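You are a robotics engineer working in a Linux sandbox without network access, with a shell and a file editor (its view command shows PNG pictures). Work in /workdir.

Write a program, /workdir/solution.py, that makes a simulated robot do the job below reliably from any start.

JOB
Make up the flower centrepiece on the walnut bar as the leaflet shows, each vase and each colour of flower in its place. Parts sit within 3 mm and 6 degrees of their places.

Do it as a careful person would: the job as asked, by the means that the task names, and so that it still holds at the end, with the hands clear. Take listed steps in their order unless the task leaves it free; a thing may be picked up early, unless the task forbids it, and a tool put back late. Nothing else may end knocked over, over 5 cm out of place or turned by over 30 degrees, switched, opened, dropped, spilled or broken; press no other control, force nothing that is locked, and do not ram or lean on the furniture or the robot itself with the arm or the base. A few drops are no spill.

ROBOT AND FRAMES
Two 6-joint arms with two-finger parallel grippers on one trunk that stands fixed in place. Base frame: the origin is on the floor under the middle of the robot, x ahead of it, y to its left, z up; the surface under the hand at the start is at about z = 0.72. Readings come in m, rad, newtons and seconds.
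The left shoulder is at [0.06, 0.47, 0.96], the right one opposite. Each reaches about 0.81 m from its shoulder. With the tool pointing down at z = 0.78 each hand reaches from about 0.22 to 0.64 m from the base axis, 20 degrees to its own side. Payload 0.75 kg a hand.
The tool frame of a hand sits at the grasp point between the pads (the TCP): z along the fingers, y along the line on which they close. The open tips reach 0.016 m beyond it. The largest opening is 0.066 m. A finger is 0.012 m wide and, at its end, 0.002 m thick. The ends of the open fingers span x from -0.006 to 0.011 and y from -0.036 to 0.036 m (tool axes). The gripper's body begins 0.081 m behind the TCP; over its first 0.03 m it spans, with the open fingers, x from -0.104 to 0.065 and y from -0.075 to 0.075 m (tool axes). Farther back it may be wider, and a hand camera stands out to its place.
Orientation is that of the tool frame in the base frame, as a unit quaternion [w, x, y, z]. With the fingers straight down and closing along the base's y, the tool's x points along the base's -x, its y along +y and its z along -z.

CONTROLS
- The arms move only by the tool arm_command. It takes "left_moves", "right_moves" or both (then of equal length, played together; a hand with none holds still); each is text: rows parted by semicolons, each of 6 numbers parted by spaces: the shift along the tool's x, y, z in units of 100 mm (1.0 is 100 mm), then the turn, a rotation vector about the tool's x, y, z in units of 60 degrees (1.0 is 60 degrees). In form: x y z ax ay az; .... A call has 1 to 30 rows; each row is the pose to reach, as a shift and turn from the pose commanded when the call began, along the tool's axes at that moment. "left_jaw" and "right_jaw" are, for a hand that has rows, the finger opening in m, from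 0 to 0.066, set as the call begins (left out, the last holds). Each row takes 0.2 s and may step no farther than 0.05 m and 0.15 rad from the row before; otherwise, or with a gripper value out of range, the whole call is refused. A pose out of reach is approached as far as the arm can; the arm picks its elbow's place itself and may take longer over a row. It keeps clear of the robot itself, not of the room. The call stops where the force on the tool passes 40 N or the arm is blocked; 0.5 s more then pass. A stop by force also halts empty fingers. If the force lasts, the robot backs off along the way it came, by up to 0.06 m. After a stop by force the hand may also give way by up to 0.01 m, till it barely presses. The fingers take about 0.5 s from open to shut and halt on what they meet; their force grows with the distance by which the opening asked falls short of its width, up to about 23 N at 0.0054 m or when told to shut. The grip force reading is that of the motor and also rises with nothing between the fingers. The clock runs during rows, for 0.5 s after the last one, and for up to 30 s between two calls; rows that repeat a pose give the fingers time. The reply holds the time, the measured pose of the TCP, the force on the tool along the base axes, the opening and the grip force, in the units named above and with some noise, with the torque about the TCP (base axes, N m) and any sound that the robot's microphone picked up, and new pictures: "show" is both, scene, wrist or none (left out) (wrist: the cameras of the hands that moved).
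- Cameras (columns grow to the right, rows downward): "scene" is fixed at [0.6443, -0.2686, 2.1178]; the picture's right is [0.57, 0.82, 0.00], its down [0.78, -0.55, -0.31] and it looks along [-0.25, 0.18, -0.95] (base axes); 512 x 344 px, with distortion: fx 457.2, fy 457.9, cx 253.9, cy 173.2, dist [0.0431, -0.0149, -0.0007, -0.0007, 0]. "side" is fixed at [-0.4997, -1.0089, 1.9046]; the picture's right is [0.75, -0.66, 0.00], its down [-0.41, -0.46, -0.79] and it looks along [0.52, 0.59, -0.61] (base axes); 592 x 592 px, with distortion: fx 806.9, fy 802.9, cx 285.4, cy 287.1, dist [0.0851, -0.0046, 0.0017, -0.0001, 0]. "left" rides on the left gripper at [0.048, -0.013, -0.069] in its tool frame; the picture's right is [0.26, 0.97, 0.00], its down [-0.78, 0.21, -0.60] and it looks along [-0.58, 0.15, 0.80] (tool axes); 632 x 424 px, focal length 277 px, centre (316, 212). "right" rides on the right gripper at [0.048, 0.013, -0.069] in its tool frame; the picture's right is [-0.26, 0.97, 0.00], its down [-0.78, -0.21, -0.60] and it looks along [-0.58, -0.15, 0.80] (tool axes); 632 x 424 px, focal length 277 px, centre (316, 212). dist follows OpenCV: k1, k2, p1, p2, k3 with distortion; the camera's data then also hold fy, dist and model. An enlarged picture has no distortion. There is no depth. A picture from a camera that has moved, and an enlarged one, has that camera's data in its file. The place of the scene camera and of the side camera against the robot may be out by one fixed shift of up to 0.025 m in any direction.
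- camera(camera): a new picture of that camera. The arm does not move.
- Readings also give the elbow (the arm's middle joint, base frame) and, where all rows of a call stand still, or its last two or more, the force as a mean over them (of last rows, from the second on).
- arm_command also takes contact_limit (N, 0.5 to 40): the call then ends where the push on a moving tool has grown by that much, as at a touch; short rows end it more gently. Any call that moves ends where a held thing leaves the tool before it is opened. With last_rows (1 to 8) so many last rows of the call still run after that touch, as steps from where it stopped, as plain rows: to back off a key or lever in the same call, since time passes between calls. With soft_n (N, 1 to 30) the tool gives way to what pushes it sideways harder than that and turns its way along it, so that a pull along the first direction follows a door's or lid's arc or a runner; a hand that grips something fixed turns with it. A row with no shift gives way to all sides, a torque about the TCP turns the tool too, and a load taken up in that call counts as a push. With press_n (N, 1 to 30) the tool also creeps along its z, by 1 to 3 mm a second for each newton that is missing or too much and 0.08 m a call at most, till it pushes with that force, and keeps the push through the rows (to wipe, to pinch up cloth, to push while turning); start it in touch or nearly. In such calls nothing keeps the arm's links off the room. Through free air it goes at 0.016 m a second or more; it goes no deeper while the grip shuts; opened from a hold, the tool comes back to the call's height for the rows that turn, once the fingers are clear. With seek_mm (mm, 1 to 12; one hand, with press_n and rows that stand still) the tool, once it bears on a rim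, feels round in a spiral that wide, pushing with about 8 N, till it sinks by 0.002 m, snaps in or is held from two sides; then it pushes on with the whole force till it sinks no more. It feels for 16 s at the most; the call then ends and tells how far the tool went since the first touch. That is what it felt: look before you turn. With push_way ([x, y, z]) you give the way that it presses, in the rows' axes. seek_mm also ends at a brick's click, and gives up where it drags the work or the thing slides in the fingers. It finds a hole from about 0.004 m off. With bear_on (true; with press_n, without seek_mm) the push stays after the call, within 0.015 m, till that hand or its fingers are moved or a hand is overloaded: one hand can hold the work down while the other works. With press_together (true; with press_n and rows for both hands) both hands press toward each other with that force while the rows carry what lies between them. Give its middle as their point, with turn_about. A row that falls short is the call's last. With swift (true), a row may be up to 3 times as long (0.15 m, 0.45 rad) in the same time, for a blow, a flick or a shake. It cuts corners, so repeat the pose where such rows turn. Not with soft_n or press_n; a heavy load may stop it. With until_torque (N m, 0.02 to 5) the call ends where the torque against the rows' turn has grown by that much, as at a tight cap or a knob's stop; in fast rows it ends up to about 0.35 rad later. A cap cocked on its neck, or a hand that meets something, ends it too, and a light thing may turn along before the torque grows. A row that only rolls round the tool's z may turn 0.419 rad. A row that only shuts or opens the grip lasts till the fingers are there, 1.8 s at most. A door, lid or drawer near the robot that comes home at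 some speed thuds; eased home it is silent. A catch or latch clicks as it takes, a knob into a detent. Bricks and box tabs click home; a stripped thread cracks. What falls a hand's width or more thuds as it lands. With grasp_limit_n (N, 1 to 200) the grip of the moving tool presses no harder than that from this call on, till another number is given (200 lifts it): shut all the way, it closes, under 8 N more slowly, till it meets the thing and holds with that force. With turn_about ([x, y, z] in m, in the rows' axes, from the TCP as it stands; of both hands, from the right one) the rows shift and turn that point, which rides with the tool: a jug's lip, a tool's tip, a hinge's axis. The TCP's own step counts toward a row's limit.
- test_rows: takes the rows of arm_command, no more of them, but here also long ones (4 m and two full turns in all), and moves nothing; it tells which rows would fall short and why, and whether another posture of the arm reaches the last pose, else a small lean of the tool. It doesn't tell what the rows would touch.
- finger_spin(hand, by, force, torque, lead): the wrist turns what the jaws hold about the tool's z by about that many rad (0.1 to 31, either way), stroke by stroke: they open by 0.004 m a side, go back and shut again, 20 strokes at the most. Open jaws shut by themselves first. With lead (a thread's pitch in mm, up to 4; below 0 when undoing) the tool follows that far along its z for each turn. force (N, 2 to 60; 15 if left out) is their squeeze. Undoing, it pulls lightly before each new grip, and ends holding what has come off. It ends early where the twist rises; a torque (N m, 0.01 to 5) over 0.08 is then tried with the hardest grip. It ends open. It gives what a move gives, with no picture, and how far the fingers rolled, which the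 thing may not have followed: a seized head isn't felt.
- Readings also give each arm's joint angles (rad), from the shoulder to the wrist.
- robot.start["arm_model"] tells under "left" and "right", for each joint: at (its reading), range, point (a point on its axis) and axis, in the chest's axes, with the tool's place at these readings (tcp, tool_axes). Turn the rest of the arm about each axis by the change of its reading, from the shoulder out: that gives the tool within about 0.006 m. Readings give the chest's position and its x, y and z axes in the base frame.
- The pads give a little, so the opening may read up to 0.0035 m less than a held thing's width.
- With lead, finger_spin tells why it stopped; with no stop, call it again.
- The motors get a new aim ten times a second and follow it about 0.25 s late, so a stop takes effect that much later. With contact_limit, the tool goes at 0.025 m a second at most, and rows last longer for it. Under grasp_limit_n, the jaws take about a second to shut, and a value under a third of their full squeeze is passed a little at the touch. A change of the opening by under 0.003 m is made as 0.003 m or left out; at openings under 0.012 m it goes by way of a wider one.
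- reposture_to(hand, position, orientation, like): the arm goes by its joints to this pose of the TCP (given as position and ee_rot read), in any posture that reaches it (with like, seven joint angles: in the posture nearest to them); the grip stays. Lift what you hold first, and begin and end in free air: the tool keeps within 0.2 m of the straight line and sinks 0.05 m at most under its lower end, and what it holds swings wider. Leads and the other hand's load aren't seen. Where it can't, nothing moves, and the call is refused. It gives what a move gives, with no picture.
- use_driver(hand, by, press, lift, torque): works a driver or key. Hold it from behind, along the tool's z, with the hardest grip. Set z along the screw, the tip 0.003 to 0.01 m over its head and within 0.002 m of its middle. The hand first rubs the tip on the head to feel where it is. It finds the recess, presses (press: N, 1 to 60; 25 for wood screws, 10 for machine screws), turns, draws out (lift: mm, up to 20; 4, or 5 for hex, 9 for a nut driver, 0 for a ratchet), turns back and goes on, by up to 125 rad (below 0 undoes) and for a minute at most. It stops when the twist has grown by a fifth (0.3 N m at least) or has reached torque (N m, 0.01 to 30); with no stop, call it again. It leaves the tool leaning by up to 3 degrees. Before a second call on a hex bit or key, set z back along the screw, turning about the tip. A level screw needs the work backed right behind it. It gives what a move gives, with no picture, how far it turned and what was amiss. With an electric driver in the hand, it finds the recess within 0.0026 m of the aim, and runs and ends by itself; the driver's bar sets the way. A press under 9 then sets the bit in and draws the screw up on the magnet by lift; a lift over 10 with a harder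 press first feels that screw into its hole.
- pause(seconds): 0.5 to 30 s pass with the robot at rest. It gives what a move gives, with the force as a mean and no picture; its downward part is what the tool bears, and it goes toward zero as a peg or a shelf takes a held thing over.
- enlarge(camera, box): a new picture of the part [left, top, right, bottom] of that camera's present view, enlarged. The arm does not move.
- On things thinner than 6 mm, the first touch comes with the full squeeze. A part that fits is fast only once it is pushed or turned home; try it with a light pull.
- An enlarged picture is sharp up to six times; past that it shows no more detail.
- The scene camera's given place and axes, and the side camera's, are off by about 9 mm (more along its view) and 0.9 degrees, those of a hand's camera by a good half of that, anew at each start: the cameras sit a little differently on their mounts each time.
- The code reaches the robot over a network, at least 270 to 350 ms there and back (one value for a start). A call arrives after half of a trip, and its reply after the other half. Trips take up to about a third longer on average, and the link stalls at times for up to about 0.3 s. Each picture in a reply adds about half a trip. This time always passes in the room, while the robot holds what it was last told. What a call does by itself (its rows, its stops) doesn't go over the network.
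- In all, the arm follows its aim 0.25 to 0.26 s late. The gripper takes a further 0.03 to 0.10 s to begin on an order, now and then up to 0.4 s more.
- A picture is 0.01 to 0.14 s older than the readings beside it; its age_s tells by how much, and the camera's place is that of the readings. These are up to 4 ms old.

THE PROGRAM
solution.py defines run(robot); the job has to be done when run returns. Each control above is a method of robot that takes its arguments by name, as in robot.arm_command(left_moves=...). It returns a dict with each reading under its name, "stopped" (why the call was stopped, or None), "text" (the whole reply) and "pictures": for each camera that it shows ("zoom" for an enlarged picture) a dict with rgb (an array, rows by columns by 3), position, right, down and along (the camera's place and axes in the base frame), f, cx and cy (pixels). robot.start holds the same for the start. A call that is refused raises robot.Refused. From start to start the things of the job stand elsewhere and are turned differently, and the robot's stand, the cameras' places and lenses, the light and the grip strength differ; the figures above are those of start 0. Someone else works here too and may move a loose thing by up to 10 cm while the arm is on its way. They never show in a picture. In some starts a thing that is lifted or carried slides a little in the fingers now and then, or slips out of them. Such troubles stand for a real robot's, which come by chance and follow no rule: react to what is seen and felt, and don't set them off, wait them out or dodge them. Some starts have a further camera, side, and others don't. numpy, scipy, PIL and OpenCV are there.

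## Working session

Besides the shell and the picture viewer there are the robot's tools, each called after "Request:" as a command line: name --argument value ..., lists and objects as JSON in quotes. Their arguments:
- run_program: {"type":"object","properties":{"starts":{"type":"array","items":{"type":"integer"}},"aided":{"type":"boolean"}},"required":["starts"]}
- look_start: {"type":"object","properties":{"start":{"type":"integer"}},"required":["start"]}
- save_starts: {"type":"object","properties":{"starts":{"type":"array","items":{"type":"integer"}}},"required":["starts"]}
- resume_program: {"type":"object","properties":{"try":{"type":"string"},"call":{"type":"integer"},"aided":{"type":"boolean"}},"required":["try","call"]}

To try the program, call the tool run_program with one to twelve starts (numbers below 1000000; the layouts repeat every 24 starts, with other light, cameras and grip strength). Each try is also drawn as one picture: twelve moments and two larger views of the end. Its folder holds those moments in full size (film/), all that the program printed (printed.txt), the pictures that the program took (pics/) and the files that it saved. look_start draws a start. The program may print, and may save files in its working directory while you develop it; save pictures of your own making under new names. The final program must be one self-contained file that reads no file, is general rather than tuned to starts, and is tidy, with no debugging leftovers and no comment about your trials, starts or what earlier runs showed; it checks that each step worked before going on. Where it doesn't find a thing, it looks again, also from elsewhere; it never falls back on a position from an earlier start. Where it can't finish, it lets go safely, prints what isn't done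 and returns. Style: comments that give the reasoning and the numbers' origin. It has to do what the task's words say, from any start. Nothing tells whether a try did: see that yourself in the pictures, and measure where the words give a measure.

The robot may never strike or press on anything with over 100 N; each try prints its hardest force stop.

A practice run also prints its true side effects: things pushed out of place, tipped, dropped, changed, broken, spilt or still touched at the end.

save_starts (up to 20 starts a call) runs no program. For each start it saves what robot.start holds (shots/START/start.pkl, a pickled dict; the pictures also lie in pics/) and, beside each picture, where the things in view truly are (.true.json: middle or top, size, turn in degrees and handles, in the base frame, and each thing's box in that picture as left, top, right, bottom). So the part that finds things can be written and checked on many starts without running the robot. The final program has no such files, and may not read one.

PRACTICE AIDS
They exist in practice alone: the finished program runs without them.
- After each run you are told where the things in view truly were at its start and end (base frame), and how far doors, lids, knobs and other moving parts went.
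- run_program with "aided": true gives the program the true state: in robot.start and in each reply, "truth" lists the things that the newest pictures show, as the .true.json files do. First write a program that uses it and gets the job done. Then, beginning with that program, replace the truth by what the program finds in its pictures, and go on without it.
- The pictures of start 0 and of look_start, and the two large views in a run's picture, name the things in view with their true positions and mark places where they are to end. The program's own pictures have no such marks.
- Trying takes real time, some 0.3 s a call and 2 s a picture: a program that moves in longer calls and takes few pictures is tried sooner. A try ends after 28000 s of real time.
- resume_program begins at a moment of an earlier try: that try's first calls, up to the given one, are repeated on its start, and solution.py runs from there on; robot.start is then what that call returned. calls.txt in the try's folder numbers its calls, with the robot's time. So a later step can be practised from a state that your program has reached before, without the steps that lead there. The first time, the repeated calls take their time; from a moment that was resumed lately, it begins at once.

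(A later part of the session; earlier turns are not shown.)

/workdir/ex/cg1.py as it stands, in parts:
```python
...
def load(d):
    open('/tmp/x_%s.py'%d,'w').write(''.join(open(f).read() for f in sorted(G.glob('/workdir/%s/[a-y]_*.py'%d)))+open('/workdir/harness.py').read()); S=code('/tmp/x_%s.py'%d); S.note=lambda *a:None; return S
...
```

```bash
cd /workdir && ls runs/039_start154; cat ex/sum2.py | head -30; cat harness.py | head -70
```

```text
calls.txt
film
film.png
log.pkl
notes.txt
ov.pkl
pics
printed.txt
snaps.pkl
solution.py
# terse summary for drop tests
import sys,subprocess,re
t=subprocess.run(['python3','/workdir/ex/sum.py',sys.argv[1],'99999'],capture_output=True,text=True).stdout
t=re.sub(r'\{drop@\d+\} <lost [^>]*> ','',t); t=re.sub(r'<true [^>]*> ?','',t); t=re.sub(r'<hunt [^>]*> ','',t); t=re.sub(r'<mouth (\d\.\d)\d*@\d+>',r'm\1',t)
t=re.sub(r'<DROP (\w+) [^>]*@(\d+)>',r'\n  D \1@\2',t)
t=re.sub(r'<stray \w+ \[(.*?)\] \[.* (\S+)\] 0?(\S{3})\S*@(\d+)>'.replace('.* ','[^]]*? '),lambda m:'s(%s)'%m[3] if float(m[3])<.66 else 's(%s %s %s@%s)'%(' '.join(m[1].split()),m[2],m[3],m[4]),t)
t=re.sub(r'(\{[^}@]*)@(\d+)\}(?: \1@\d+\})+',r'\1@\2}+',t); t=re.sub(r'\n +TRUTH.*','',t)
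print(t)


# ---- development harness (not part of the final program) ----
import pickle as _pk, time as _tm, traceback as _tb
np.set_printoptions(precision=4, suppress=True, linewidth=200)
_S = {'n': 0, 'f': None, 't': 0, 'pics': {}, 'snaps': None}
def note(*a):
    s = '[%d %.0fs] ' % (_S['n'], _S['t']) + ' '.join(('%.4f' % x if isinstance(x, float) else str(x)) for x in a)
    if _S['f']: _S['f'].write(s + '\n'); _S['f'].flush()
    else: print(s)
def _pack(r):
    d = dict(r); d['pictures'] = {c: dict(p, rgb=cv2.imencode('.png', np.asarray(p['rgb']), [cv2.IMWRITE_PNG_COMPRESSION, 1])[1]) for c, p in (r.get('pictures') or {}).items()}
    return d
class _Logged:
    def __init__(s, robot):
        s.r = robot; s.start = robot.start; s.Refused = robot.Refused; s.f = open('log.pkl', 'wb'); _pk.dump(('start', {}, _pack(s.start)), s.f)
    def __getattr__(s, name):
        def call(**k):
            _S['n'] += 1
            try: r = getattr(s.r, name)(**k)
            except s.Refused as e:
                _pk.dump((name, k, {'refused': str(e)}), s.f); s.f.flush(); note('REFUSED', name, e); raise
            _S['pics'].update({id(p['rgb']): (_S['n'], c, p['rgb'].shape) for c, p in (r.get('pictures') or {}).items()})
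            _S['t'] = r.get('time', _S['t']); _pk.dump((name, k, _pack(r)), s.f); s.f.flush(); return r
        return call
_run = run
def run(robot):
    _S['f'] = open('notes.txt', 'w'); _S['snaps'] = open('snaps.pkl', 'wb'); t0 = _tm.time()
    try: _run(_Logged(robot))
    except Exception:
        note(_tb.format_exc()); print('CRASH', _tb.format_exc()[-300:])
    if 'truth' in robot.start:
        T = robot.camera(camera='scene')['truth']; b = [t for t in T if 'bar' in t['name']]
        if b:
            B = Bar(*b[0]['centre'][:2], np.radians(b[0]['yaw'])); o = []
            for t in T:
                if t is not b[0]:
                    c = np.array(t['centre']); d = [norm((c - B.socket(i))[:2]) for i in range(10)]; i = int(np.argmin(d))
                    if 'chrys' in t['name'] or d[i] > .003 or t['tilt'] > 2: o.append('%s%d:%.0f/%d' % (t['name'][:2], i, 1000 * d[i], t['tilt']))
            note('TRUTH', len(T), ' '.join(sorted(o)))
    note('END real %.0f s cpu %.0f s' % (_tm.time() - t0, _tm.process_time()))
def dump(job):
    v = job.view; d = dict(v.__dict__, smooth=None, rgb=np.clip(v.rgb, 0, 255).astype(np.uint8))
    _pk.dump((d, job.bar.place, [a.calibration for a in job.arms], job.camera.correction), open('ov.pkl', 'wb'))
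import io as _io
class _Out(_pk.Pickler):
    def persistent_id(s, o):
        if isinstance(o, type) and globals().get(o.__name__) is o and o.__module__ not in ('builtins',) and not o.__module__.startswith(('scipy', 'numpy')): return ('cls', o.__name__)
        if isinstance(o, _Logged): return ('robot',)
        if isinstance(o, np.ndarray) and o.ndim == 3 and o.size > 50000:
            k = _S['pics'].get(id(o))
            if not k and _S.get('keep') and o.shape[1] > 1000 and any(o is v.rgb for v in _S['keep']): return ('png', cv2.imencode('.png', np.clip(o, 0, 255).astype(np.uint8))[1].tobytes())
            return ('img',) + (k[:2] if k and o.dtype == np.uint8 else (None, None))
class _In(_pk.Unpickler):
    robot = None; images = None
    def persistent_load(s, k):
        if k[0] == 'cls': return globals()[k[1]]
        if k[0] == 'robot': return s.robot
        if k[0] == 'png': return cv2.imdecode(np.frombuffer(k[1], np.uint8), 1)
        return s.images(*k[1:]) if s.images and k[1] is not None else np.zeros((424, 632, 3), np.uint8)
def snap(tag, *a):
    if not _S['snaps']: return
    _S['keep'] = [v for v in a if isinstance(v, View)]
    b = _io.BytesIO(); _Out(b).dump(a); _pk.dump((_S['n'], tag, b.getvalue()), _S['snaps']); _S['snaps'].flush()
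def unsnap(b, robot=None, images=None):
    u = _In(_io.BytesIO(b)); u.robot, u.images = robot, images; return u.load()
```

```bash
cd /workdir && for s in 154 155 157 160; do echo == $s; grep -n "REFUSED" -B3 runs/039_start$s/notes.txt | cut -c1-200 | head -24; done; grep -l "REFUSED" runs/0[23]*/notes.txt
```

```text
== 154
461-[539 1424s] slide along -2.0000
462-[539 1424s] measure flower [[108, 118], [116, 118]] [ 0.5 -0.4 -0.6 -0.6 -0.2] 0.95 0.005
463-[539 1424s] locate [ 1.2 -1.1  1.6] 0.9492
464:[540 1424s] REFUSED arm_command row 1 steps farther than a row can; nothing moved
--
517-[552 1460s] slide along -2.0000
518-[552 1460s] measure flower [[118, 118], [83, 118]] [-0.7  1.2  0.4 -0.3 -0.9] 0.82 0.005
519-[552 1460s] locate [-0.   3.4  0.8] 0.8339
520:[553 1460s] REFUSED arm_command row 1 steps farther than a row can; nothing moved
== 155
419-[492 1330s] measure flower [[96, 116], [113, 118]] [-0.1  0.   0.2 16.1 -0.7] 0.89 0.003
420-[492 1330s] measure flower [[99, 117], [113, 118]] [-2.  -1.9  0.2 16.2 -0.5] 0.90 0.003
421-[492 1330s] locate [-1.2 -1.2  0.2] 0.9021
422:[493 1330s] REFUSED arm_command row 24 steps farther than a row can; nothing moved
--
473-[504 1362s] slide along -3.0000
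474-[504 1362s] measure flower [[75, 88], [115, 118]] [-0.2  0.6 -0.4 -0.4 -0.2] 0.92 0.003
475-[504 1362s] locate [-0.6 -1.   0.2] 0.9310
476:[505 1362s] REFUSED arm_command row 1 steps farther than a row can; nothing moved
== 157
730-[648 2251s] measure flower [[64, 64], [118, 118]] [  1.5  -1.1  -0.3 -11.8  -1.6] 1.00 0.022
731-[648 2251s] measure flower [[67, 67], [117, 118]] [ -0.9   0.3  -0.4 -22.1  -4.2] 0.99 0.022
732-[648 2251s] locate [-3.2  2.4 -0.3] 1.0000
733:[649 2251s] REFUSED arm_command row 1 steps farther than a row can; nothing moved
== 160
235-[276 737s] slide along -2.0000
236-[276 737s] measure flower [[104, 118], [102, 118]] [ 0.1 -0.9  0.1  0.9  0.9] 0.87 0.007
237-[276 737s] locate [-3.1  6.9  2.5] 0.8729
238:[277 737s] REFUSED arm_command row 1 steps farther than a row can; nothing moved
--
304-[303 816s] measure flower [[108, 118], [106, 118]] [  0.3  -0.4   0.4  14.7 -24.1] 0.91 0.004
305-[303 816s] measure flower [[38, 118], [114, 118]] [ -1.3   2.4   0.5 -15.4  24.7] 0.45 0.005
306-[303 816s] locate [-1.9  3.9  0.4] 0.9068
307:[304 816s] REFUSED arm_command row 1 steps farther than a row can; nothing moved
runs/039_start154/notes.txt
runs/039_start155/notes.txt
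runs/039_start157/notes.txt
runs/039_start160/notes.txt
```

```bash
cd /workdir && sed -n 1,14p src/j_skills.py; sed -n 184,310p src/j_skills.py; cat > ex/rf.py <<'E'
import pickle,sys,numpy as np
np.set_printoptions(precision=3,suppress=True,linewidth=200)
for run in sys.argv[1:]:
    f=open('runs/%s/log.pkl'%run,'rb'); n=-1; last=None
    while True:
        try: name,k,r=pickle.load(f)
        except EOFError: break
        n+=1
        if 'refused' in r:
            s='left' if 'left_moves' in k else 'right'
            m=np.array([[float(v) for v in row.split()] for row in k[s+'_moves'].split(';')])
            print(run,n,r['refused'],len(m),last[s+'_joint angles']); i=int(r['refused'].split()[1])-1
            print(m[max(i-2,0):i+2])
        else: last=r if 'left_position' in r else last
E
python3 ex/rf.py 039_start154 039_start155 039_start157 039_start160
```

```text
# ------------------------------------------------------------------------- taking and placing

NO_SHIFT = np.zeros((1, 3))
LYING_RISE = 0.16  # the slope of a flower that lies on its foot and on the rim of its head
EMPTY = 0.0005  # fingers that read less than this have nothing between their tips, not even a stem
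WEDGE = np.array([FINGER_MIDDLE, 0, -0.008])  # but shut fingers gape behind, and here they still hold one
CLEAR_TILT = 0.018  # the doubt of a tilt is about 0.005 if two pictures show it, and 0.028 if one does
# A held part is in its hole if it is no farther off and tilted no more than the play and the
# measurement's error allow, with the fingertips at least that high over the rim.
IN_SOCKET, IN_RECESS = (0.0025, 0.1, -0.01), (0.0045, 0.17, 0.0015)


            seen.part.colour = colour
        return seen.part if seen.share > (0.66 if shares[colour] > 0.15 else 0.85) else None

    def take(self, part, grasp, heading):
        """Look at a part from above, measure it again from close by, grip it and lift it clear."""
        arm = grasp.arm
        # One picture tells little of a thin stem or a fallen part, so the first is from another side.
        twice = part.kind == "flower" or part.stray
        expected = grasp.merits(part, grasp.opening, self.things(part)).max()
        first = self.watch(arm, around(part), heading + twice * np.pi / 2, 0.9)
        self.locate(part, [first], [p for p in self.parts if p is part or p.place is None and part.place is None
                                    and not p.stray and not part.stray and norm(p.foot - part.foot) < 0.13])
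        merit, heading = best_heading(grasp.merits(part, grasp.opening, self.things(part)))
        note("take", part.kind, grasp.name, np.degrees(heading).round(), merit)  #DBG
        if merit < 0.5 * max(expected, 0):
            raise Replan()
        self.come_near(part, grasp, heading)
        # A flat hand does not see the foot, and the width alone puts a vase up to 0.015 too far.
        self.locate(part, [arm.look()] + [first] * (twice or grasp.pitch > 50), [part])
        self.close_on(part, grasp, heading)
        for rider in self.parts:
            rider.lost |= part.mouth > 0 and not rider.mouth and rider.place is not None and rider.place == part.place
        part.place, part.stray = None, False
        self.set_bar(self.bar)
        tcp, axes = arm.pose()
        arm.glide(tcp + part.way_out(), axes, 0.005, free=not part.sunk)
        part.sunk = 0.0

    def come_near(self, part, grasp, heading):
        tcp, axes = grasp.pose(part.foot, heading, part.axis)
        self.travel(grasp.arm, grasp.arm.solve(tcp - BACK_OFF * axes[:, 2], axes), jaw=grasp.opening)

    def close_on(self, part, grasp, heading):
        """Go the last stretch along the fingers and shut them; their opening tells whether they have it."""
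        arm = grasp.arm
        tcp, axes = grasp.pose(part.foot, heading, part.axis)
        arm.home_in(tcp - 0.8 * BACK_OFF * axes[:, 2], axes, 0.002, tries=3)
        arm.glide(tcp, axes, 0.006)
        arm.home_in(tcp, axes, 0.0012)
        arm.set_jaw(0)
        note("shut", (1000 * (arm.pose()[0] - tcp) @ axes).round(1), arm.width)  #DBG
        arm.grasp = copy.copy(grasp)
        if not max(grasp.thickness - 0.0045, EMPTY) < arm.width < grasp.thickness + 0.003:  # the pads give by 0.0035
            self.back_off(arm, grasp.opening)
            raise Setback("the fingers did not close on the %s" % part.kind)
        arm.hold(part)
        arm.grasp.foot[1] -= (arm.grasp.foot + grasp.height * arm.grasp.axis)[1]  # the fingers centre it

    @staticmethod
    def back_off(arm, opening):
        arm.set_jaw(opening)
        arm.follow(arm.way_back(BACK_OFF))

    def both_views(self, arm, part):
        middle = part.foot + (part.sunk + min((part.height - part.sunk) / 2, 0.04)) * part.axis
        return [arm.look(), self.other(arm).look(middle, 0.14)]

    def check_grip(self, arm, socket=None, more=()):
        """Measure how the held part lies in the fingers, in new pictures of both hands and any more
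        and, if a socket is near, against the bar.  Tells whether it has slid."""
        views = self.both_views(arm, arm.carried()) + list(more)
        expected, (tcp, axes), shut = arm.carried().foot, arm.pose(), arm.width < EMPTY
        if shut:
            if not arm.grasp.by_stem:
                raise Setback("the %s is no longer in the fingers" % arm.held.kind)
            arm.grasp.foot, arm.grasp.pads = arm.grasp.foot + WEDGE - arm.grasp.pads, WEDGE
        part = arm.carried()
        if socket is not None:
            views = self.align(views, socket, part)
        spread = [0.002] * 3 + [0.03] * 2
        seen = self.measure(part, views, spread, WIDE)

        def tipped(start):  # the pads may have tipped it, a flower's narrow head by much
            most = 0.3 if part.kind == "flower" else 0.12
            start = self.search_tips(views, start, arm.grasp.height, most, 2 * level_shifts(0.001))
            found = self.measure(start, views, spread)
            # If only one picture shows a flower, any tilt along that view fits it.
            return seen if part.kind == "flower" and found.doubt > CLEAR_TILT else found
        if seen.share < 0.78:
            seen = better(seen, tipped(part))
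        if seen.share < 0.75:  # it may have slid between the pads and turned about the line that joins them
            pivot = tcp + axes @ arm.grasp.pads
            turns = [from_rotvec(angle * axes[:, 1]) for angle in sorted(np.arange(-0.9, 0.91, 0.025), key=abs)]
            steps = np.arange(-0.021, 0.0211, 0.001)
            found, = self.search(views, [[part.at(pivot + r @ (part.foot - pivot), r @ part.axis)] for r in turns],
                                 grid(steps, [0], steps) @ axes.T)
            seen = better(seen, self.measure(found, views, spread), tipped(found))
        if not part.sunk:
            seen = self.slide_along(seen, views, spread)
        arm.grasp.wedged = shut and seen.share > 0.6 and seen.part.distance(tcp + axes @ WEDGE) < 0.012
        if shut: note("NB shut", arm.grasp.wedged, seen.share, (1000 * (seen.part.foot + arm.grasp.height * seen.part.axis - tcp) @ axes).round(1))  #DBG
        if seen.share < 0.5 or shut and not arm.grasp.wedged:
            raise Setback("the %s cannot be made out in the fingers" % part.kind)
        slid = norm(seen.part.foot - expected) > 0.004 or angle_between(seen.part.axis, part.axis) > 0.09
        part.foot, part.axis = seen.part.foot, seen.part.axis
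        arm.hold(part)
        return slid

    def stand_by(self, grasp, goal, heading):
        """Bring the other hand's camera to where it sees from the side what this grasp does at the goal."""
        heights = (0.003, 0.018, 0.03) + (0.045, 0.06) * grasp.by_stem  # fingers on a stem cover the lower ones
        targets = [goal.foot + (goal.sunk + h) * UP + (goal.radius + 0.003) * ring(6) for h in heights]
        self.watch(self.other(grasp.arm), np.vstack(targets), heading + np.pi / 2, 0.45, grasp.solids(goal, heading))

    def bring_over(self, arm, goal, heading, axis=UP):
        """Hold the part over its goal, with a gap in case it has slid down in the fingers on the way."""
        self.travel(arm, arm.solve(*arm.grasp.pose(goal.foot + (goal.sunk + 0.022) * UP, heading, axis)))
        arm.held.sunk = 0.0
        self.stand_by(arm.grasp, goal, heading)
        if self.check_grip(arm, goal.place):
            raise Replan()

    def let_go(self, arm):
        """Open wider than planned where there is room, and back off."""
        solids = self.things(arm.held) + arm_solids(self.other(arm))
        path = arm.way_back(BACK_OFF)[::2]
        least = min(clearance(arm, path, arm.grasp.release, solids).min() - 0.0005, 0.005)
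        widths = np.minimum(arm.grasp.release + np.array([0.012, 0.008, 0.004, 0]), JAW_MAX)
        arm.held = None
        self.back_off(arm, next(width for width in widths if clearance(arm, path, width, solids).min() > least))

    @staticmethod
    def set_down(arm, level):
        """Lower the held part till its foot bears lightly on that level: 2 mm on is about 0.3 N."""
        drop = arm.carried().foot[2] - level + 0.002
        arm.follow(arm.shifted(arm.grasp.foot, np.linspace(0.2, 1, 5)[:, None] * -drop * UP, (0, 1, 1)), free=False)

039_start154 540 row 1 steps farther than a row can; nothing moved 17 [0.756, 0.538, 0.0, 1.868, -1.262, 0.815, -1.063]
[[-0.221  0.227  0.056 -0.082 -0.128  0.242]
 [-0.443  0.402  0.063 -0.173 -0.244  0.49 ]]
039_start154 553 row 1 steps farther than a row can; nothing moved 26 [0.859, 0.737, 0.0, 1.843, -1.557, 1.143, 2.485]
[[ 0.101 -0.283  0.112  0.11   0.08  -0.128]
 [ 0.214 -0.553  0.184  0.203  0.18  -0.251]]
039_start155 493 row 24 steps farther than a row can; nothing moved 25 [1.073, 0.824, 0.0, 1.3, -0.585, 1.698, -0.517]
[[ 0.428  0.443  0.717 -1.979 -0.037  1.833]
 [ 0.492  0.389  0.772 -2.078  0.022  1.93 ]
 [ 0.562  0.339  0.838 -2.177  0.089  2.025]
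 [ 0.639  0.296  0.917  2.111 -0.153 -1.964]]
039_start155 505 row 1 steps farther than a row can; nothing moved 18 [1.08, 0.757, 0.0, 1.328, -0.607, 1.716, -0.555]
[[-0.103  0.263  0.107 -0.14  -0.113  0.033]
 [-0.199  0.533  0.146 -0.288 -0.22   0.084]]
039_start157 649 row 1 steps farther than a row can; nothing moved 20 [1.089, 0.845, 0.0, 1.319, -2.044, 0.459, -0.885]
[[-0.131 -0.2    0.027  0.072 -0.059 -0.265]
 [-0.28  -0.37   0.035  0.15  -0.109 -0.531]]
039_start160 277 row 1 steps farther than a row can; nothing moved 18 [-0.19, 0.723, 0.0, 1.374, 1.0, 1.129, 1.138]
[[ 0.048 -0.051  0.08   0.068 -0.017 -0.129]
 [ 0.083 -0.104  0.152  0.136 -0.032 -0.255]]
039_start160 304 row 1 steps farther than a row can; nothing moved 26 [-0.168, 0.73, 0.0, 1.471, 1.056, 1.002, -2.042]
[[-0.056  0.03   0.051 -0.046  0.01   0.137]
 [-0.104  0.063  0.098 -0.09   0.031  0.275]]
```

```bash
cd /workdir && sed -n 36,110p src/a_head.py; sed -n 88,185p src/h_plan.py; grep -n "frame_about" src/*.py
```

```text
class Replan(Exception):
    """What has just been measured is not as the plan assumed."""


def unit(v):
    return v / np.maximum(np.linalg.norm(v, axis=-1, keepdims=True), 1e-12)


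def norm(v):
    return np.linalg.norm(v, axis=-1)


def turn(axis, angle):
    """Rotation matrices about coordinate axis 0, 1 or 2, for one angle or an array of them."""
    angle = np.asarray(angle, float)
    i, j = (axis + 1) % 3, (axis + 2) % 3
    m = np.zeros(angle.shape + (3, 3))
    m[..., axis, axis] = 1
    m[..., i, i] = m[..., j, j] = np.cos(angle)
    m[..., j, i] = np.sin(angle)
    m[..., i, j] = -m[..., j, i]
    return m


def from_rotvec(v):
    return cv2.Rodrigues(np.asarray(v, float))[0]


def to_rotvec(m):
    return Rotation.from_matrix(m).as_rotvec()


def frame_about(axis):
    """A right-handed frame whose z is the given axis; the identity for an upright one."""
    swing = np.cross(UP, axis)
    if norm(swing) < 1e-9:
        return np.eye(3) if axis[2] > 0 else turn(0, np.pi)
    return from_rotvec(unit(swing) * np.arctan2(norm(swing), axis[2]))


def angle_between(a, b):
    return np.arccos(np.clip(np.sum(unit(a) * unit(b), -1), -1, 1))


def tool_axes(heading, pitch):
    """Fingers down, then raised by pitch toward the heading; the hand's camera is underneath."""
    return turn(2, heading) @ turn(1, np.pi - np.asarray(pitch))


def bearing_of(v):
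    return np.arctan2(v[..., 1], v[..., 0])


def grid(*axes):
    """All combinations of the given values, one to a row."""
    return np.stack(np.meshgrid(*axes, indexing="ij"), -1).reshape(-1, len(axes))


def ring(count):
    """Points round the level unit circle, none of them on an axis."""
    a = (np.arange(count) + 0.3) * 2 * np.pi / count
    return np.stack([np.cos(a), np.sin(a), 0 * a], 1)


def sphere(count):
    """Directions spread evenly along a spiral, each turned from the last by the golden angle."""
    rises, turns = np.linspace(1, -1, count), 2.39996 * np.arange(count)
    out = np.sqrt(1 - rises ** 2)
    return np.stack([out * np.cos(turns), out * np.sin(turns), rises], 1)


class Grasp:
    """How an arm holds a part; the heading is free at each end, as all parts are round."""

    def __init__(self, arm, kind, height, thickness, beyond, pitch):
        self.arm, self.height, self.thickness, self.pitch = arm, height, thickness, pitch
        self.name = (arm.side, height, pitch)
        self.axis = UP @ tool_axes(0, np.radians(pitch))  # the part's axis and foot in tool axes
        self.pads = np.array([FINGER_MIDDLE, 0, beyond])  # the point between the pads that holds it
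        self.foot = self.pads - height * self.axis
        self.worth = 1 - 0.0017 * abs(pitch) - 20 * (beyond - 0.004)  # steep and deep grips are firmest
        self.by_stem = thickness < 0.01
        self.wedged = False  # whether a stem has slid so far in that the fingertips have shut before it
        self.opening = thickness + (0.020 if self.by_stem else 0.014)
        # Fingers that leave a tealight must not come to grip the cup under it.
        self.release = thickness + (0.015 if self.by_stem or kind == "tealight" else 0.008)

    def pose(self, foot, heading, axis=UP):
        """The hand's pose that puts the part there, with the fingers toward the heading."""
        axes = frame_about(self.axis).T
        axes = frame_about(axis) @ turn(2, heading + np.pi / 2 - np.arctan2(axes[1, 1], axes[0, 1])) @ axes
        return foot - axes @ self.foot, axes

    def solids(self, part, heading):
        """The arm as it will be when it has left the part there, and when it has backed off."""
        tcp, axes = self.pose(part.foot, heading, part.axis)
        return [solid for back in (0, BACK_OFF)
                for solid in arm_solids(self.arm, self.arm.solve(tcp - back * axes[:, 2], axes), self.release)]

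    def room(self, part):
        """How well the arm reaches the part with its best heading, whatever may be in the way."""
        return self.arm.room(self.arm.solve(*self.pose(part.foot, HEADINGS, part.axis))).max()

    def merits(self, part, width, solids, lean=0.0, facing=None):
        """The merit of each heading for taking or leaving the part where it is; below 0 for no way.

        The hand must be clear at the part, backed off from it, and with the part raised out of
        its hole; with a lean, also while the part leans outward by that much over the hole.
        Headings along facing, or against it, are preferred.
        """
        arm = self.arm
        tcp, axes = self.pose(part.foot, HEADINGS, part.axis)
        back, rise = -BACK_OFF * axes[..., 2], part.way_out()
        stages = [(tcp + shift, axes) for shift in (0, 0.4 * back, back, rise / 2, rise)]
        if lean:
            leaning = unit(UP + lean * unit((part.foot - arm.shoulder) * [1, 1, 0]))
            stages += [self.pose(part.foot + shift, HEADINGS, leaning) for shift in (rise / 3, rise)]
        q = np.array([arm.solve(*stage) for stage in stages])
        room = np.where(abs(q - q[0]).max((0, 2)) < 1.0, arm.room(q).min(0), -1)
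        gap = np.where(room > 0, 1.0, -1.0)
        # The way up from the backed-off place matters under the heads of flowers.
        upward = [arm.solve(tcp + back + height * UP, axes) for height in (0.025, 0.05)]
        for stage, postures in enumerate(list(q) + upward):
            open_ = gap > 0
            if open_.any():
                shut = 3 <= stage < len(q)
                gap[open_] = np.minimum(gap[open_], clearance(arm, postures[open_], self.thickness if shut else width,
                                                              solids + [part] * (self.by_stem and not shut)))
        merit = np.minimum(gap / 0.007, 1.0) - 0.1 + 0.2 * np.minimum(gap / 0.02, 1.0)
        ease = (0.5 + 0.5 * np.minimum(room / 0.35, 1)) * (1 - 0.03 * abs(q[0, :, 5]))
        if facing is not None:
            ease *= 1 - 0.5 * np.sin(HEADINGS - facing) ** 2
        return np.where(merit > 0, merit * ease, -1)


def best_heading(merits):
    return merits.max(), HEADINGS[merits.argmax()]


def grasps_for(arms, kind, fallen=False):
    ways = GRASPS[kind] + [(*grip, ANY_PITCH) for grip in FIRST_GRIPS[kind] if fallen]
    return [Grasp(arm, kind, *grip, pitch) for arm in arms for *grip, pitches in ways for pitch in pitches]
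src/a_head.py:70:def frame_about(axis):
src/e_parts.py:67:        axis = unit(self.axis + frame_about(self.axis)[:, :2] @ angles)
src/g_survey.py:186:        points = part.foot + PETALS * part.axis + 0.013 * ring(24) @ frame_about(part.axis).T
src/h_plan.py:61:    across = frame_about(part.axis)
src/h_plan.py:108:        axes = frame_about(self.axis).T
src/h_plan.py:109:        axes = frame_about(axis) @ turn(2, heading + np.pi / 2 - np.arctan2(axes[1, 1], axes[0, 1])) @ axes
src/j_skills.py:17:    return np.vstack([part.foot + h * part.axis + (part.radius + 0.002) * ring(6) @ frame_about(part.axis).T
src/j_skills.py:29:    out = ring(32) @ frame_about(part.axis).T
src/j_skills.py:103:                face = end.top + 0.003 * end.axis + 0.7 * end.radius * ring(8) @ frame_about(end.axis).T
```

```bash
cd /workdir && sed -n 39,184p src/j_skills.py
```

```text
    def find_in_vase(self, views, part):
        """Search the poses that a flower can have with its foot on the bottom of its vase."""
        upright = part.at(self.seat("flower", part.place).foot, UP)

        def possible(flower, shifts):
            ends = flower.foot + np.outer([0, BORE_DEPTH], flower.axis) - upright.foot
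            return norm((ends + shifts[:, None])[..., :2]).max(1) < STEM_PLAY + 0.002
        return self.search_tips(views, upright, BORE_DEPTH, 0.18, level_shifts(0.006), possible)

    def slide_along(self, seen, views, spread):
        """A stem looks the same all along, so a measured flower is also tried farther up and down."""
        part = seen.part
        if part.kind != "flower":
            return seen
        shifts = np.outer(np.arange(-0.028, 0.0281, 0.001), part.axis)
        shift = shifts[np.argmax(sum(
            edge_scores(view, edge_directions(view, max(1.0, 0.0005 * view.scale(part.middle))),
                        part.outline(view.eye), True, shifts, 0.35) for view in views))]
        if norm(shift) < 0.0015:
            return seen
        note("slide along", 1000 * shift @ part.axis)  #DBG
        return better(seen, self.measure(part.at(part.foot + shift, part.axis), views, spread))

    def locate(self, part, views, group):
        """Measure a part at rest.  Its group shares the error that the scene camera left."""
        found = self.search(views, [group], level_shifts(0.014))
        seen, tip = found[group.index(part)], 0.002 if part.axis[2] == 1 else 0.03
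        if part.kind == "flower" and part.place is not None:
            seen = self.find_in_vase(views, part)
        elif part.kind == "flower" and not part.stray:  # from above only its head was seen, and it leans by 3 degrees
            seen, tip = self.search_tips(views, seen, HEART_HEIGHT, 0.075, level_shifts(0.004)), 0.03
        spread = [0.003, 0.003, 0.0007, tip, tip]
        measured = self.measure(seen, views, spread)
        if part.stray:
            measured = self.slide_along(better(measured, self.measure(part, views, spread, WIDE)), views, spread)
        share, seen, _ = measured
        if share < 0.55:
            self.missed.append(part)
            part.lost = True
            raise Setback("the %s is not where it was" % part.kind)
        note("locate", (1000 * (seen.foot - part.foot)).round(1), share)  #DBG
        for known, moved in zip(group, found):
            known.foot = moved.foot
        part.foot, part.axis = seen.foot, seen.axis

    def find_stray(self, part, above, point):
        """Measure a part that has fallen any way round, where a picture from above has its colour."""
        arm = min(self.arms, key=lambda arm: norm(point - arm.shoulder))
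        bearing = bearing_of(point - arm.shoulder)
        reach = part.height - 0.01 if part.kind == "flower" else 0.06  # how far it may extend from there
        targets = point + np.vstack([0.7 * reach * ring(8), np.outer([0, 0, 0.5, 1], reach * UP)])
        unknown = [Box(point, np.eye(3), [0.8 * reach, 0.8 * reach, reach])]
        views = [self.watch(arm, targets, bearing + aside, 0.75, unknown) for aside in (-0.65, 0.65)]
        part = self.fit_stray(part, above, point, views)
        return self.right_way_round(part, views) if part and part.mouth else part

    def right_way_round(self, part, views):
        """Which end of a fallen vase or cup is the open one shows only from an end."""
        def awkward(way):
            offset = part.middle - way[0].shoulder
            return way[1].axis @ (offset - UP) + norm(offset)
        self.parts.append(part)  # it hides its own far end
        try:
            for arm, end in sorted(itertools.product(self.arms, [part, part.flipped()]), key=awkward)[:3]:
                face = end.top + 0.003 * end.axis + 0.7 * end.radius * ring(8) @ frame_about(end.axis).T
                view = self.watch(arm, face, bearing_of(end.axis), 0.4 + 0.6 * abs(end.axis[2]))
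                if (unit(view.eye - end.top) @ end.axis > 0.3 and view.inside(view.project(face), 12).all()
                        and self.hidden_from(view, end)(face).mean() < 0.3):
                    end = self.measure(end, views + [view], [0.003] * 3 + [0.03] * 2).part
                    note("NB mouth", openness(view, end))  #DBG
                    return end if openness(view, end) > 0.97 else end.flipped()
        finally:
            self.parts.remove(part)
        note("NB no end seen")  #DBG
        return part

    def resting_poses(self, part, above, point):
        """The part in all directions, its coloured middle on the ray from above through the point,
        each time as low on that ray as it can lie."""
        height = part.height - HEAD_HEIGHT / 2 if part.kind == "flower" else part.height / 2
        ray = np.array([on_level(above, point, z) for z in np.arange(TABLE + 0.14, TABLE, -0.003)])
        under = [thing for thing in self.things() if thing.distance(ray).min() < part.height]
        for axis in sphere(3000 if part.kind == "flower" else 1200):
            points = ray[:, None] + part_points(part.at(-height * axis, axis))[::2]
            gap = np.minimum(points[..., 2] - TABLE, nearest(under, points) if under else 1.0).min(1)
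            for level in np.flatnonzero((gap[:-1] > -0.003) & (gap[1:] <= -0.003)):
                yield part.at(ray[level] - height * axis, axis)

    @staticmethod
    def level_poses(part, above, point):
        """The part standing either way up or lying all round, on the table and on the bar."""
        flower = part.kind == "flower"
        height = 0.09 if flower else part.height / 2
        lying = unit(ring(120 if flower else 72) + flower * LYING_RISE * UP)
        for axis, floor in itertools.product([UP, -UP, *lying], (TABLE, BAR_TOP)):
            lowest = part_points(part.at(-height * axis, axis))[:, 2].min()
            yield part.at(on_level(above, point, floor - lowest) - height * axis, axis)

    def has_room(self, part):
        """Whether a part can lie so: not in the table or in another part, and in the bar or the
        block only with an end that fits their holes.  The block's box is up to 0.008 too large."""
        points = part_points(part)
        heights = (points - part.foot) @ part.axis
        body = points[(heights > 0.035) & ((heights < part.height - 0.025) | (part.kind == "flower"))]
        return (points[:, 2].min() > TABLE - 0.005 and nearest(self.parts, points).min() > -0.002
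                and nearest([self.bar, self.block or self.bar], body).min(initial=0) > -0.008)

    def likely_poses(self, part, above, point, views, step):
        """Five level poses and five others, all unlike, that a coarse search favours."""
        flower = part.kind == "flower"
        thick = copy.copy(part)
        thick.radius = max(part.radius, 0.004)  # a thicker stem is harder to miss
        around_level = level_shifts(0.016 if flower else 0.009) * step / 0.001
        near = np.arange(-3, 4) * step
        sinks = np.outer(np.arange(-0.003, 0.004 if flower else 0.017, 0.003), unit(point - above.eye))  # into a socket
        around_resting = (grid(near, near, [0]) + sinks[:, None]).reshape(-1, 3)
        likely = []
        for poses, shifts in ((self.level_poses, around_level), (self.resting_poses, around_resting)):
            count = len(likely) + 5
            for found, in self.ranking(views, [[pose] for pose in poses(thick, above, point)], shifts, coarse=step):
                apart = [norm(found.foot - other.foot) + norm(found.top - other.top) for other in likely]
                if len(likely) < count and min(apart, default=1) > 0.018:
                    likely.append(part.at(found.foot, found.axis))
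        return likely

    def fit_stray(self, part, above, point, views):
        """Measure the likeliest of the poses that a fallen part can have near the point."""
        snap("stray", self, part, above, point, views)  #DBG
        flower = part.kind == "flower"
        telling = [view.by_green() if flower else view for view in views + [above]]
        step, spread = 0.003 if flower else 0.002, [0.003] * 3 + [0.05] * 2
        shifts = grid(*[np.arange(-2, 3) * step / 2] * 3)
        fits = [self.measure(self.search_tips(telling[:-1], start, part.height / 2, 0.1, shifts), views, spread)
                for start in self.likely_poses(part, above, point, telling, step)]
        _S['fits'] = fits  #DBG
        seen = better(Measured(0, part, 1), *[fit for fit in fits if self.has_room(fit.part)])
        if flower:
            seen = self.slide_along(seen, views, spread)
        else:
            seen = better(seen, self.measure(seen.part.flipped(), views, spread, WIDE))
        note("NB stray", part.kind, seen.part.middle.round(3), seen.part.axis.round(2), seen.share)  #DBG
        # An empty socket passes for a cup, and any straight edge for a stem, but for their colours.
        shares = colour_shares(views + [above], seen.part)
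        colour = max((colour for kind, colour in missing(self.parts) if kind == part.kind), key=shares.get)
        if shares[colour] > 0.3:
            seen.part.colour = colour
```

```bash
cd /workdir && sed -n 310,560p src/j_skills.py
```

```text
    def stand_down(self, arm, goal, heading):
        """Stand the held part on the table."""
        part = arm.held
        self.bring_over(arm, goal, heading)
        arm.glide(*arm.grasp.pose(goal.foot + 0.005 * UP, heading), 0.004)
        arm.home_in(*arm.grasp.pose(goal.foot + 0.005 * UP, heading), 0.002, arm.grasp.foot, 4)
        self.set_down(arm, TABLE)
        note("stood", (1000 * (arm.carried().foot - goal.foot)).round(1), np.degrees(part.axis[:2]).round(1))  #DBG
        self.let_go(arm)
        part.foot[2], part.axis = TABLE, UP

    def insert(self, arm, goal, heading, lean):
        """Put the held vase, cup or tealight into its hole.

        The play is less than the arm's own scatter.  So the part is leant, its low edge is dipped
        into the hole a little short of the far wall and slid against that wall with about 1 N;
        the rim centres it and it drops in.  Only then is it stood upright and lowered.
        """
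        part, grasp = arm.held, arm.grasp
        way = np.sign(lean) * unit((goal.foot - arm.shoulder) * [1, 1, 0])
        axis = unit(UP + abs(lean) * way)
        depth = LOWERED[part.kind]
        self.bring_over(arm, goal, heading, axis)

        def mouth():
            return self.seat(part.kind, goal.place).foot + goal.sunk * UP

        def state(tag):  #DBG
            F = turn(2, arm.q[0])  #DBG
            note(tag, (1000 * (arm.carried().foot - mouth()) @ F).round(1), np.degrees(part.axis @ F)[:2].round(1))  #DBG
        note("insert", part.kind, goal.place, arm.side, lean, arm.q.round(2))  #DBG
        for _ in range(5):
            arm.glide(*grasp.pose(mouth() + 0.006 * UP - 0.0025 * way, heading, axis), 0.004)
            if self.check_grip(arm, goal.place):
                raise Replan()
            arm.home_in(*grasp.pose(mouth() + 0.005 * UP - 0.0025 * way, heading, axis), [0.001, 0.0005, 0.002],
                        grasp.foot, 14)
            state("home")  #DBG
            down = (mouth()[2] - min(LOWERED[part.kind] + 0.0015, 0.0065) - arm.carried().foot[2]) * UP
            shifts = [share * down for share in (0.2, 0.4, 0.6, 0.8, 1, 1)]
            shifts += [down + slide * way for slide in np.linspace(0.0006, 0.006, 10)]
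            arm.follow(arm.shifted(grasp.foot, shifts, (0, 1, 1)), free=False)
            state("slid")  #DBG
            if (mouth() - arm.carried().foot)[2] > 0.002:
                if part.kind == "tealight":
                    depth = self.ease_back(arm, mouth() + 0.001 * way)
                else:
                    arm.glide(*grasp.pose(mouth() - depth * UP, heading), 0.003, free=False)
                state("upright")  #DBG
                part.sunk = (mouth() - arm.carried().foot)[2]
                self.check_grip(arm, goal.place)
                state("seen")  #DBG
                off = arm.carried().foot - mouth()
                most_off, most_tilt, least_tip = IN_RECESS if part.kind == "tealight" else IN_SOCKET
                if (off[2] < -0.4 * depth and norm(off[:2]) < most_off and part.axis[2] > np.cos(most_tilt)
                        and arm.lowest_tip() - mouth()[2] > least_tip):
                    note("inserted", part.kind, goal.place, _)  #DBG
                    return
            self.draw_out(arm, mouth()[2])
        raise Setback("the %s would not go in" % part.kind)

    @staticmethod
    def ease_back(arm, mouth):
        """Leave a tealight leaning in the mouth of its cup.  It lies down by itself, but a fingertip
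        under the rim would wedge in the cup.  Returns how deep it is to be."""
        depth = min(LOWERED["tealight"], arm.lowest_tip() - arm.carried().foot[2] - 0.0035)
        for _ in range(3):
            back = mouth - depth * UP - arm.carried().foot
            arm.follow(arm.shifted(arm.grasp.foot, [back / 2, back], (0, 1, 1)), free=False)
            if arm.lowest_tip() > mouth[2] + 0.0025:
                break
        return depth

    def plant(self, arm, goal, heading):
        """Put the held flower's stem into its vase."""
        self.bring_over(arm, goal, heading)
        note("insert", "flower", goal.place, arm.side, 0, arm.q.round(2))  #DBG
        arm.glide(*arm.grasp.pose(self.seat("flower", goal.place).foot + (BORE_DEPTH + 0.008) * UP, heading), 0.004)
        if self.check_grip(arm, goal.place):
            raise Replan()
        mouth = self.seat("flower", goal.place).foot + BORE_DEPTH * UP
        arm.home_in(*arm.grasp.pose(mouth + 0.006 * UP, heading), 0.0015, arm.grasp.foot, 6)
        self.poise(arm, goal, heading)

    def reseat(self, part, grasp, heading):
        """Take hold of a flower that leans too much, and poise it anew without drawing it out."""
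        goal = self.seat("flower", part.place)
        note("NB reseat", part.place, grasp.name, np.degrees(heading).round())  #DBG
        self.come_near(part, grasp, heading)
        self.stand_by(grasp, goal, heading)
        if not self.judge(part, self.both_views(grasp.arm, goal), 0):
            self.locate(part, [grasp.arm.look()], [part])
        self.close_on(part, grasp, heading)
        part.place = None
        self.poise(grasp.arm, goal, heading)

    def poise(self, arm, goal, heading):
        """Hold the flower in its vase as it is to be let go, its foot 1 mm over the bottom."""
        part, grasp = arm.held, arm.grasp
        # Were it to lean toward a pad, it would follow that pad and roll off it round the rim.
        way = turn(2, heading)[:, 0]
        axis = unit(UP + FLOWER_LEAN * np.sign(way @ goal.axis) * way)

        def bottom():
            return self.seat("flower", goal.place).foot

        def state(tag):  #DBG
            note(tag, (1000 * (arm.carried().foot - bottom()) @ self.bar.axes).round(1), np.degrees(part.axis @ self.bar.axes)[:2].round(1))  #DBG
        inside, part.sunk = part.sunk > 0, BORE_DEPTH - 0.006
        for left in range(4, -1, -1):
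            arm.glide(*grasp.pose(bottom() + 0.006 * UP + 0.05 * axis * [1, 1, 0], heading, axis), 0.005)
            self.check_grip(arm, goal.place)
            state("lowered")  #DBG
            off, lean = arm.carried().foot - bottom(), part.axis * [1, 1, 0]
            if norm(off[:2]) > 0.007 or off[2] > 0.02:
                if inside:  # it is jammed or measured wrongly, and a jammed stem would draw the vase out with it
                    break
                self.draw_out(arm, bottom()[2] + BORE_DEPTH)
                raise Setback("the stem missed the vase")
            inside = True
            # The wrist does not set the lean to better than 0.01, so the foot is placed to suit it.
            if abs(norm(lean) - FLOWER_LEAN) < 0.011 or not left:
                tcp, axes = arm.pose()
                shift = min(STEM_AT_RIM - BORE_DEPTH * norm(lean), 0.002) * unit(lean) + 0.001 * UP - off
                if arm.home_in(tcp + shift, axes, 0.0007, grasp.foot, 16):
                    break
        state("home")  #DBG
        note("inserted", part.kind, goal.place, 0)  #DBG

    @staticmethod
    def draw_out(arm, level):
        """Raise the held part along its axis till its foot is clear over that level."""
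        part = arm.carried()
        tcp, axes = arm.pose()
        part.sunk = 0.0
        arm.glide(tcp + max(level + 0.008 - part.foot[2], 0.002) * part.axis, axes, 0.004, free=False)

    def judge(self, part, views, most_tilt):
        """Measure a part that was left at its place, and note whether it sits as it should.

        Tells whether it could be made out.
        """
        views = self.align(views, part.place, part)
        goal = self.seat(part.kind, part.place)
        part.sunk, spread = goal.sunk, [0.002, 0.002, 0.002, 0.05, 0.05]
        if part.kind == "flower":
            seen = self.measure(self.find_in_vase(views, part), views, [0.002, 0.002, 0.0007, 0.05, 0.05])
        else:
            seen = self.measure(part.at(goal.foot, UP), views, spread)
            if seen.share < 0.7:  # it may have caught on the rim
                rises = grid([0], [0], np.arange(0, goal.sunk + 0.001, 0.001))
                found = self.search_tips(views, part.at(goal.foot, UP), 0, 0.24, rises)
                seen = better(seen, self.measure(found, views, spread))
        off, tilt = seen.part.foot - goal.foot, angle_between(seen.part.axis, UP)
        clear = seen.share > 0.6 and seen.doubt < CLEAR_TILT and norm(off[:2]) < STEM_PLAY + 0.002
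        note("END" if clear else "unclear", part.kind, part.place, (1000 * off @ self.bar.axes).round(1), np.degrees(seen.part.axis @ self.bar.axes)[:2].round(1), seen.share)  #DBG
        if clear:
            # The job allows 3 mm; a part that has caught on something stands higher than that.
            part.seated = abs(off[2]) < 0.0025 and norm(off[:2]) < 0.003 and tilt < np.radians(most_tilt)
            now = goal if part.seated and part.kind != "flower" else seen.part
            part.foot, part.axis = now.foot, now.axis
        return clear

    def inspect(self, parts, most_tilt):
        """Judge placed parts with both hands' cameras, from the front left and the front right.

        The hands stay where they are as long as all looks well from there.  A part that cannot be
        made out from three pairs of places is taken to be lost.
        """
        in_position = False
        for index in sorted({part.place for part in parts}, key=lambda index: (index < 7, index)):
            here = [part for part in parts if part.place == index]
            middle = self.bar.socket(index) + (max(part.top[2] for part in here) - BAR_TOP) / 2 * UP
            for stance in [None] * in_position + [(0.7, 0.55), (0.5, 0.35), (0.95, 0.75)]:
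                if stance:
                    targets, (aside, slope) = np.vstack([around(part) for part in here]), stance
                    for arm in self.arms:
                        self.watch(arm, targets, self.bar.ahead - aside * arm.out, slope)
                views = [arm.look(middle, 2 * (middle[2] - BAR_TOP) + 0.08) for arm in self.arms]
                here = [part for part in here if not (self.judge(part, views, most_tilt) and (part.seated or stance))]
                if not here:
                    break
            in_position = True
            for part in here:
                note("NB gone", part.kind, part.place)  #DBG
                part.seated, part.lost = False, True
            if here:  # what it stood in may have gone with it
                self.inspect([part for part in self.parts if part.place == index and not part.lost], most_tilt)

    def hand_over(self, giver, spot, heading, grasp):
        """Pass the held part to the other hand, in the air, where it lies as spot does."""
        part, taker = giver.held, grasp.arm
        pose = giver.grasp.pose(spot.foot, heading, spot.axis)
        self.travel(giver, giver.solve(*pose))
        self.watch(taker, around(giver.carried()), bearing_of(pose[1][:, 1]), 0.35)
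        if self.check_grip(giver):
            raise Replan()
        giver.home_in(*giver.grasp.pose(spot.foot, heading, spot.axis), 0.004, tries=2)
        solids = self.things(part) + giver.grasp.solids(part, heading)
        merit, heading = best_heading(grasp.merits(part, grasp.opening, solids))
        note("hand over", merit, grasp.name, giver.grasp.name, spot.axis.round(1))  #DBG
        if merit < 0:
            raise Setback("no room to take the %s over" % part.kind)
        side_view = taker.look()
        self.come_near(part, grasp, heading)
        if self.check_grip(giver, more=[side_view]):
            raise Replan()
        self.close_on(part, grasp, heading)
        self.let_go(giver)
```

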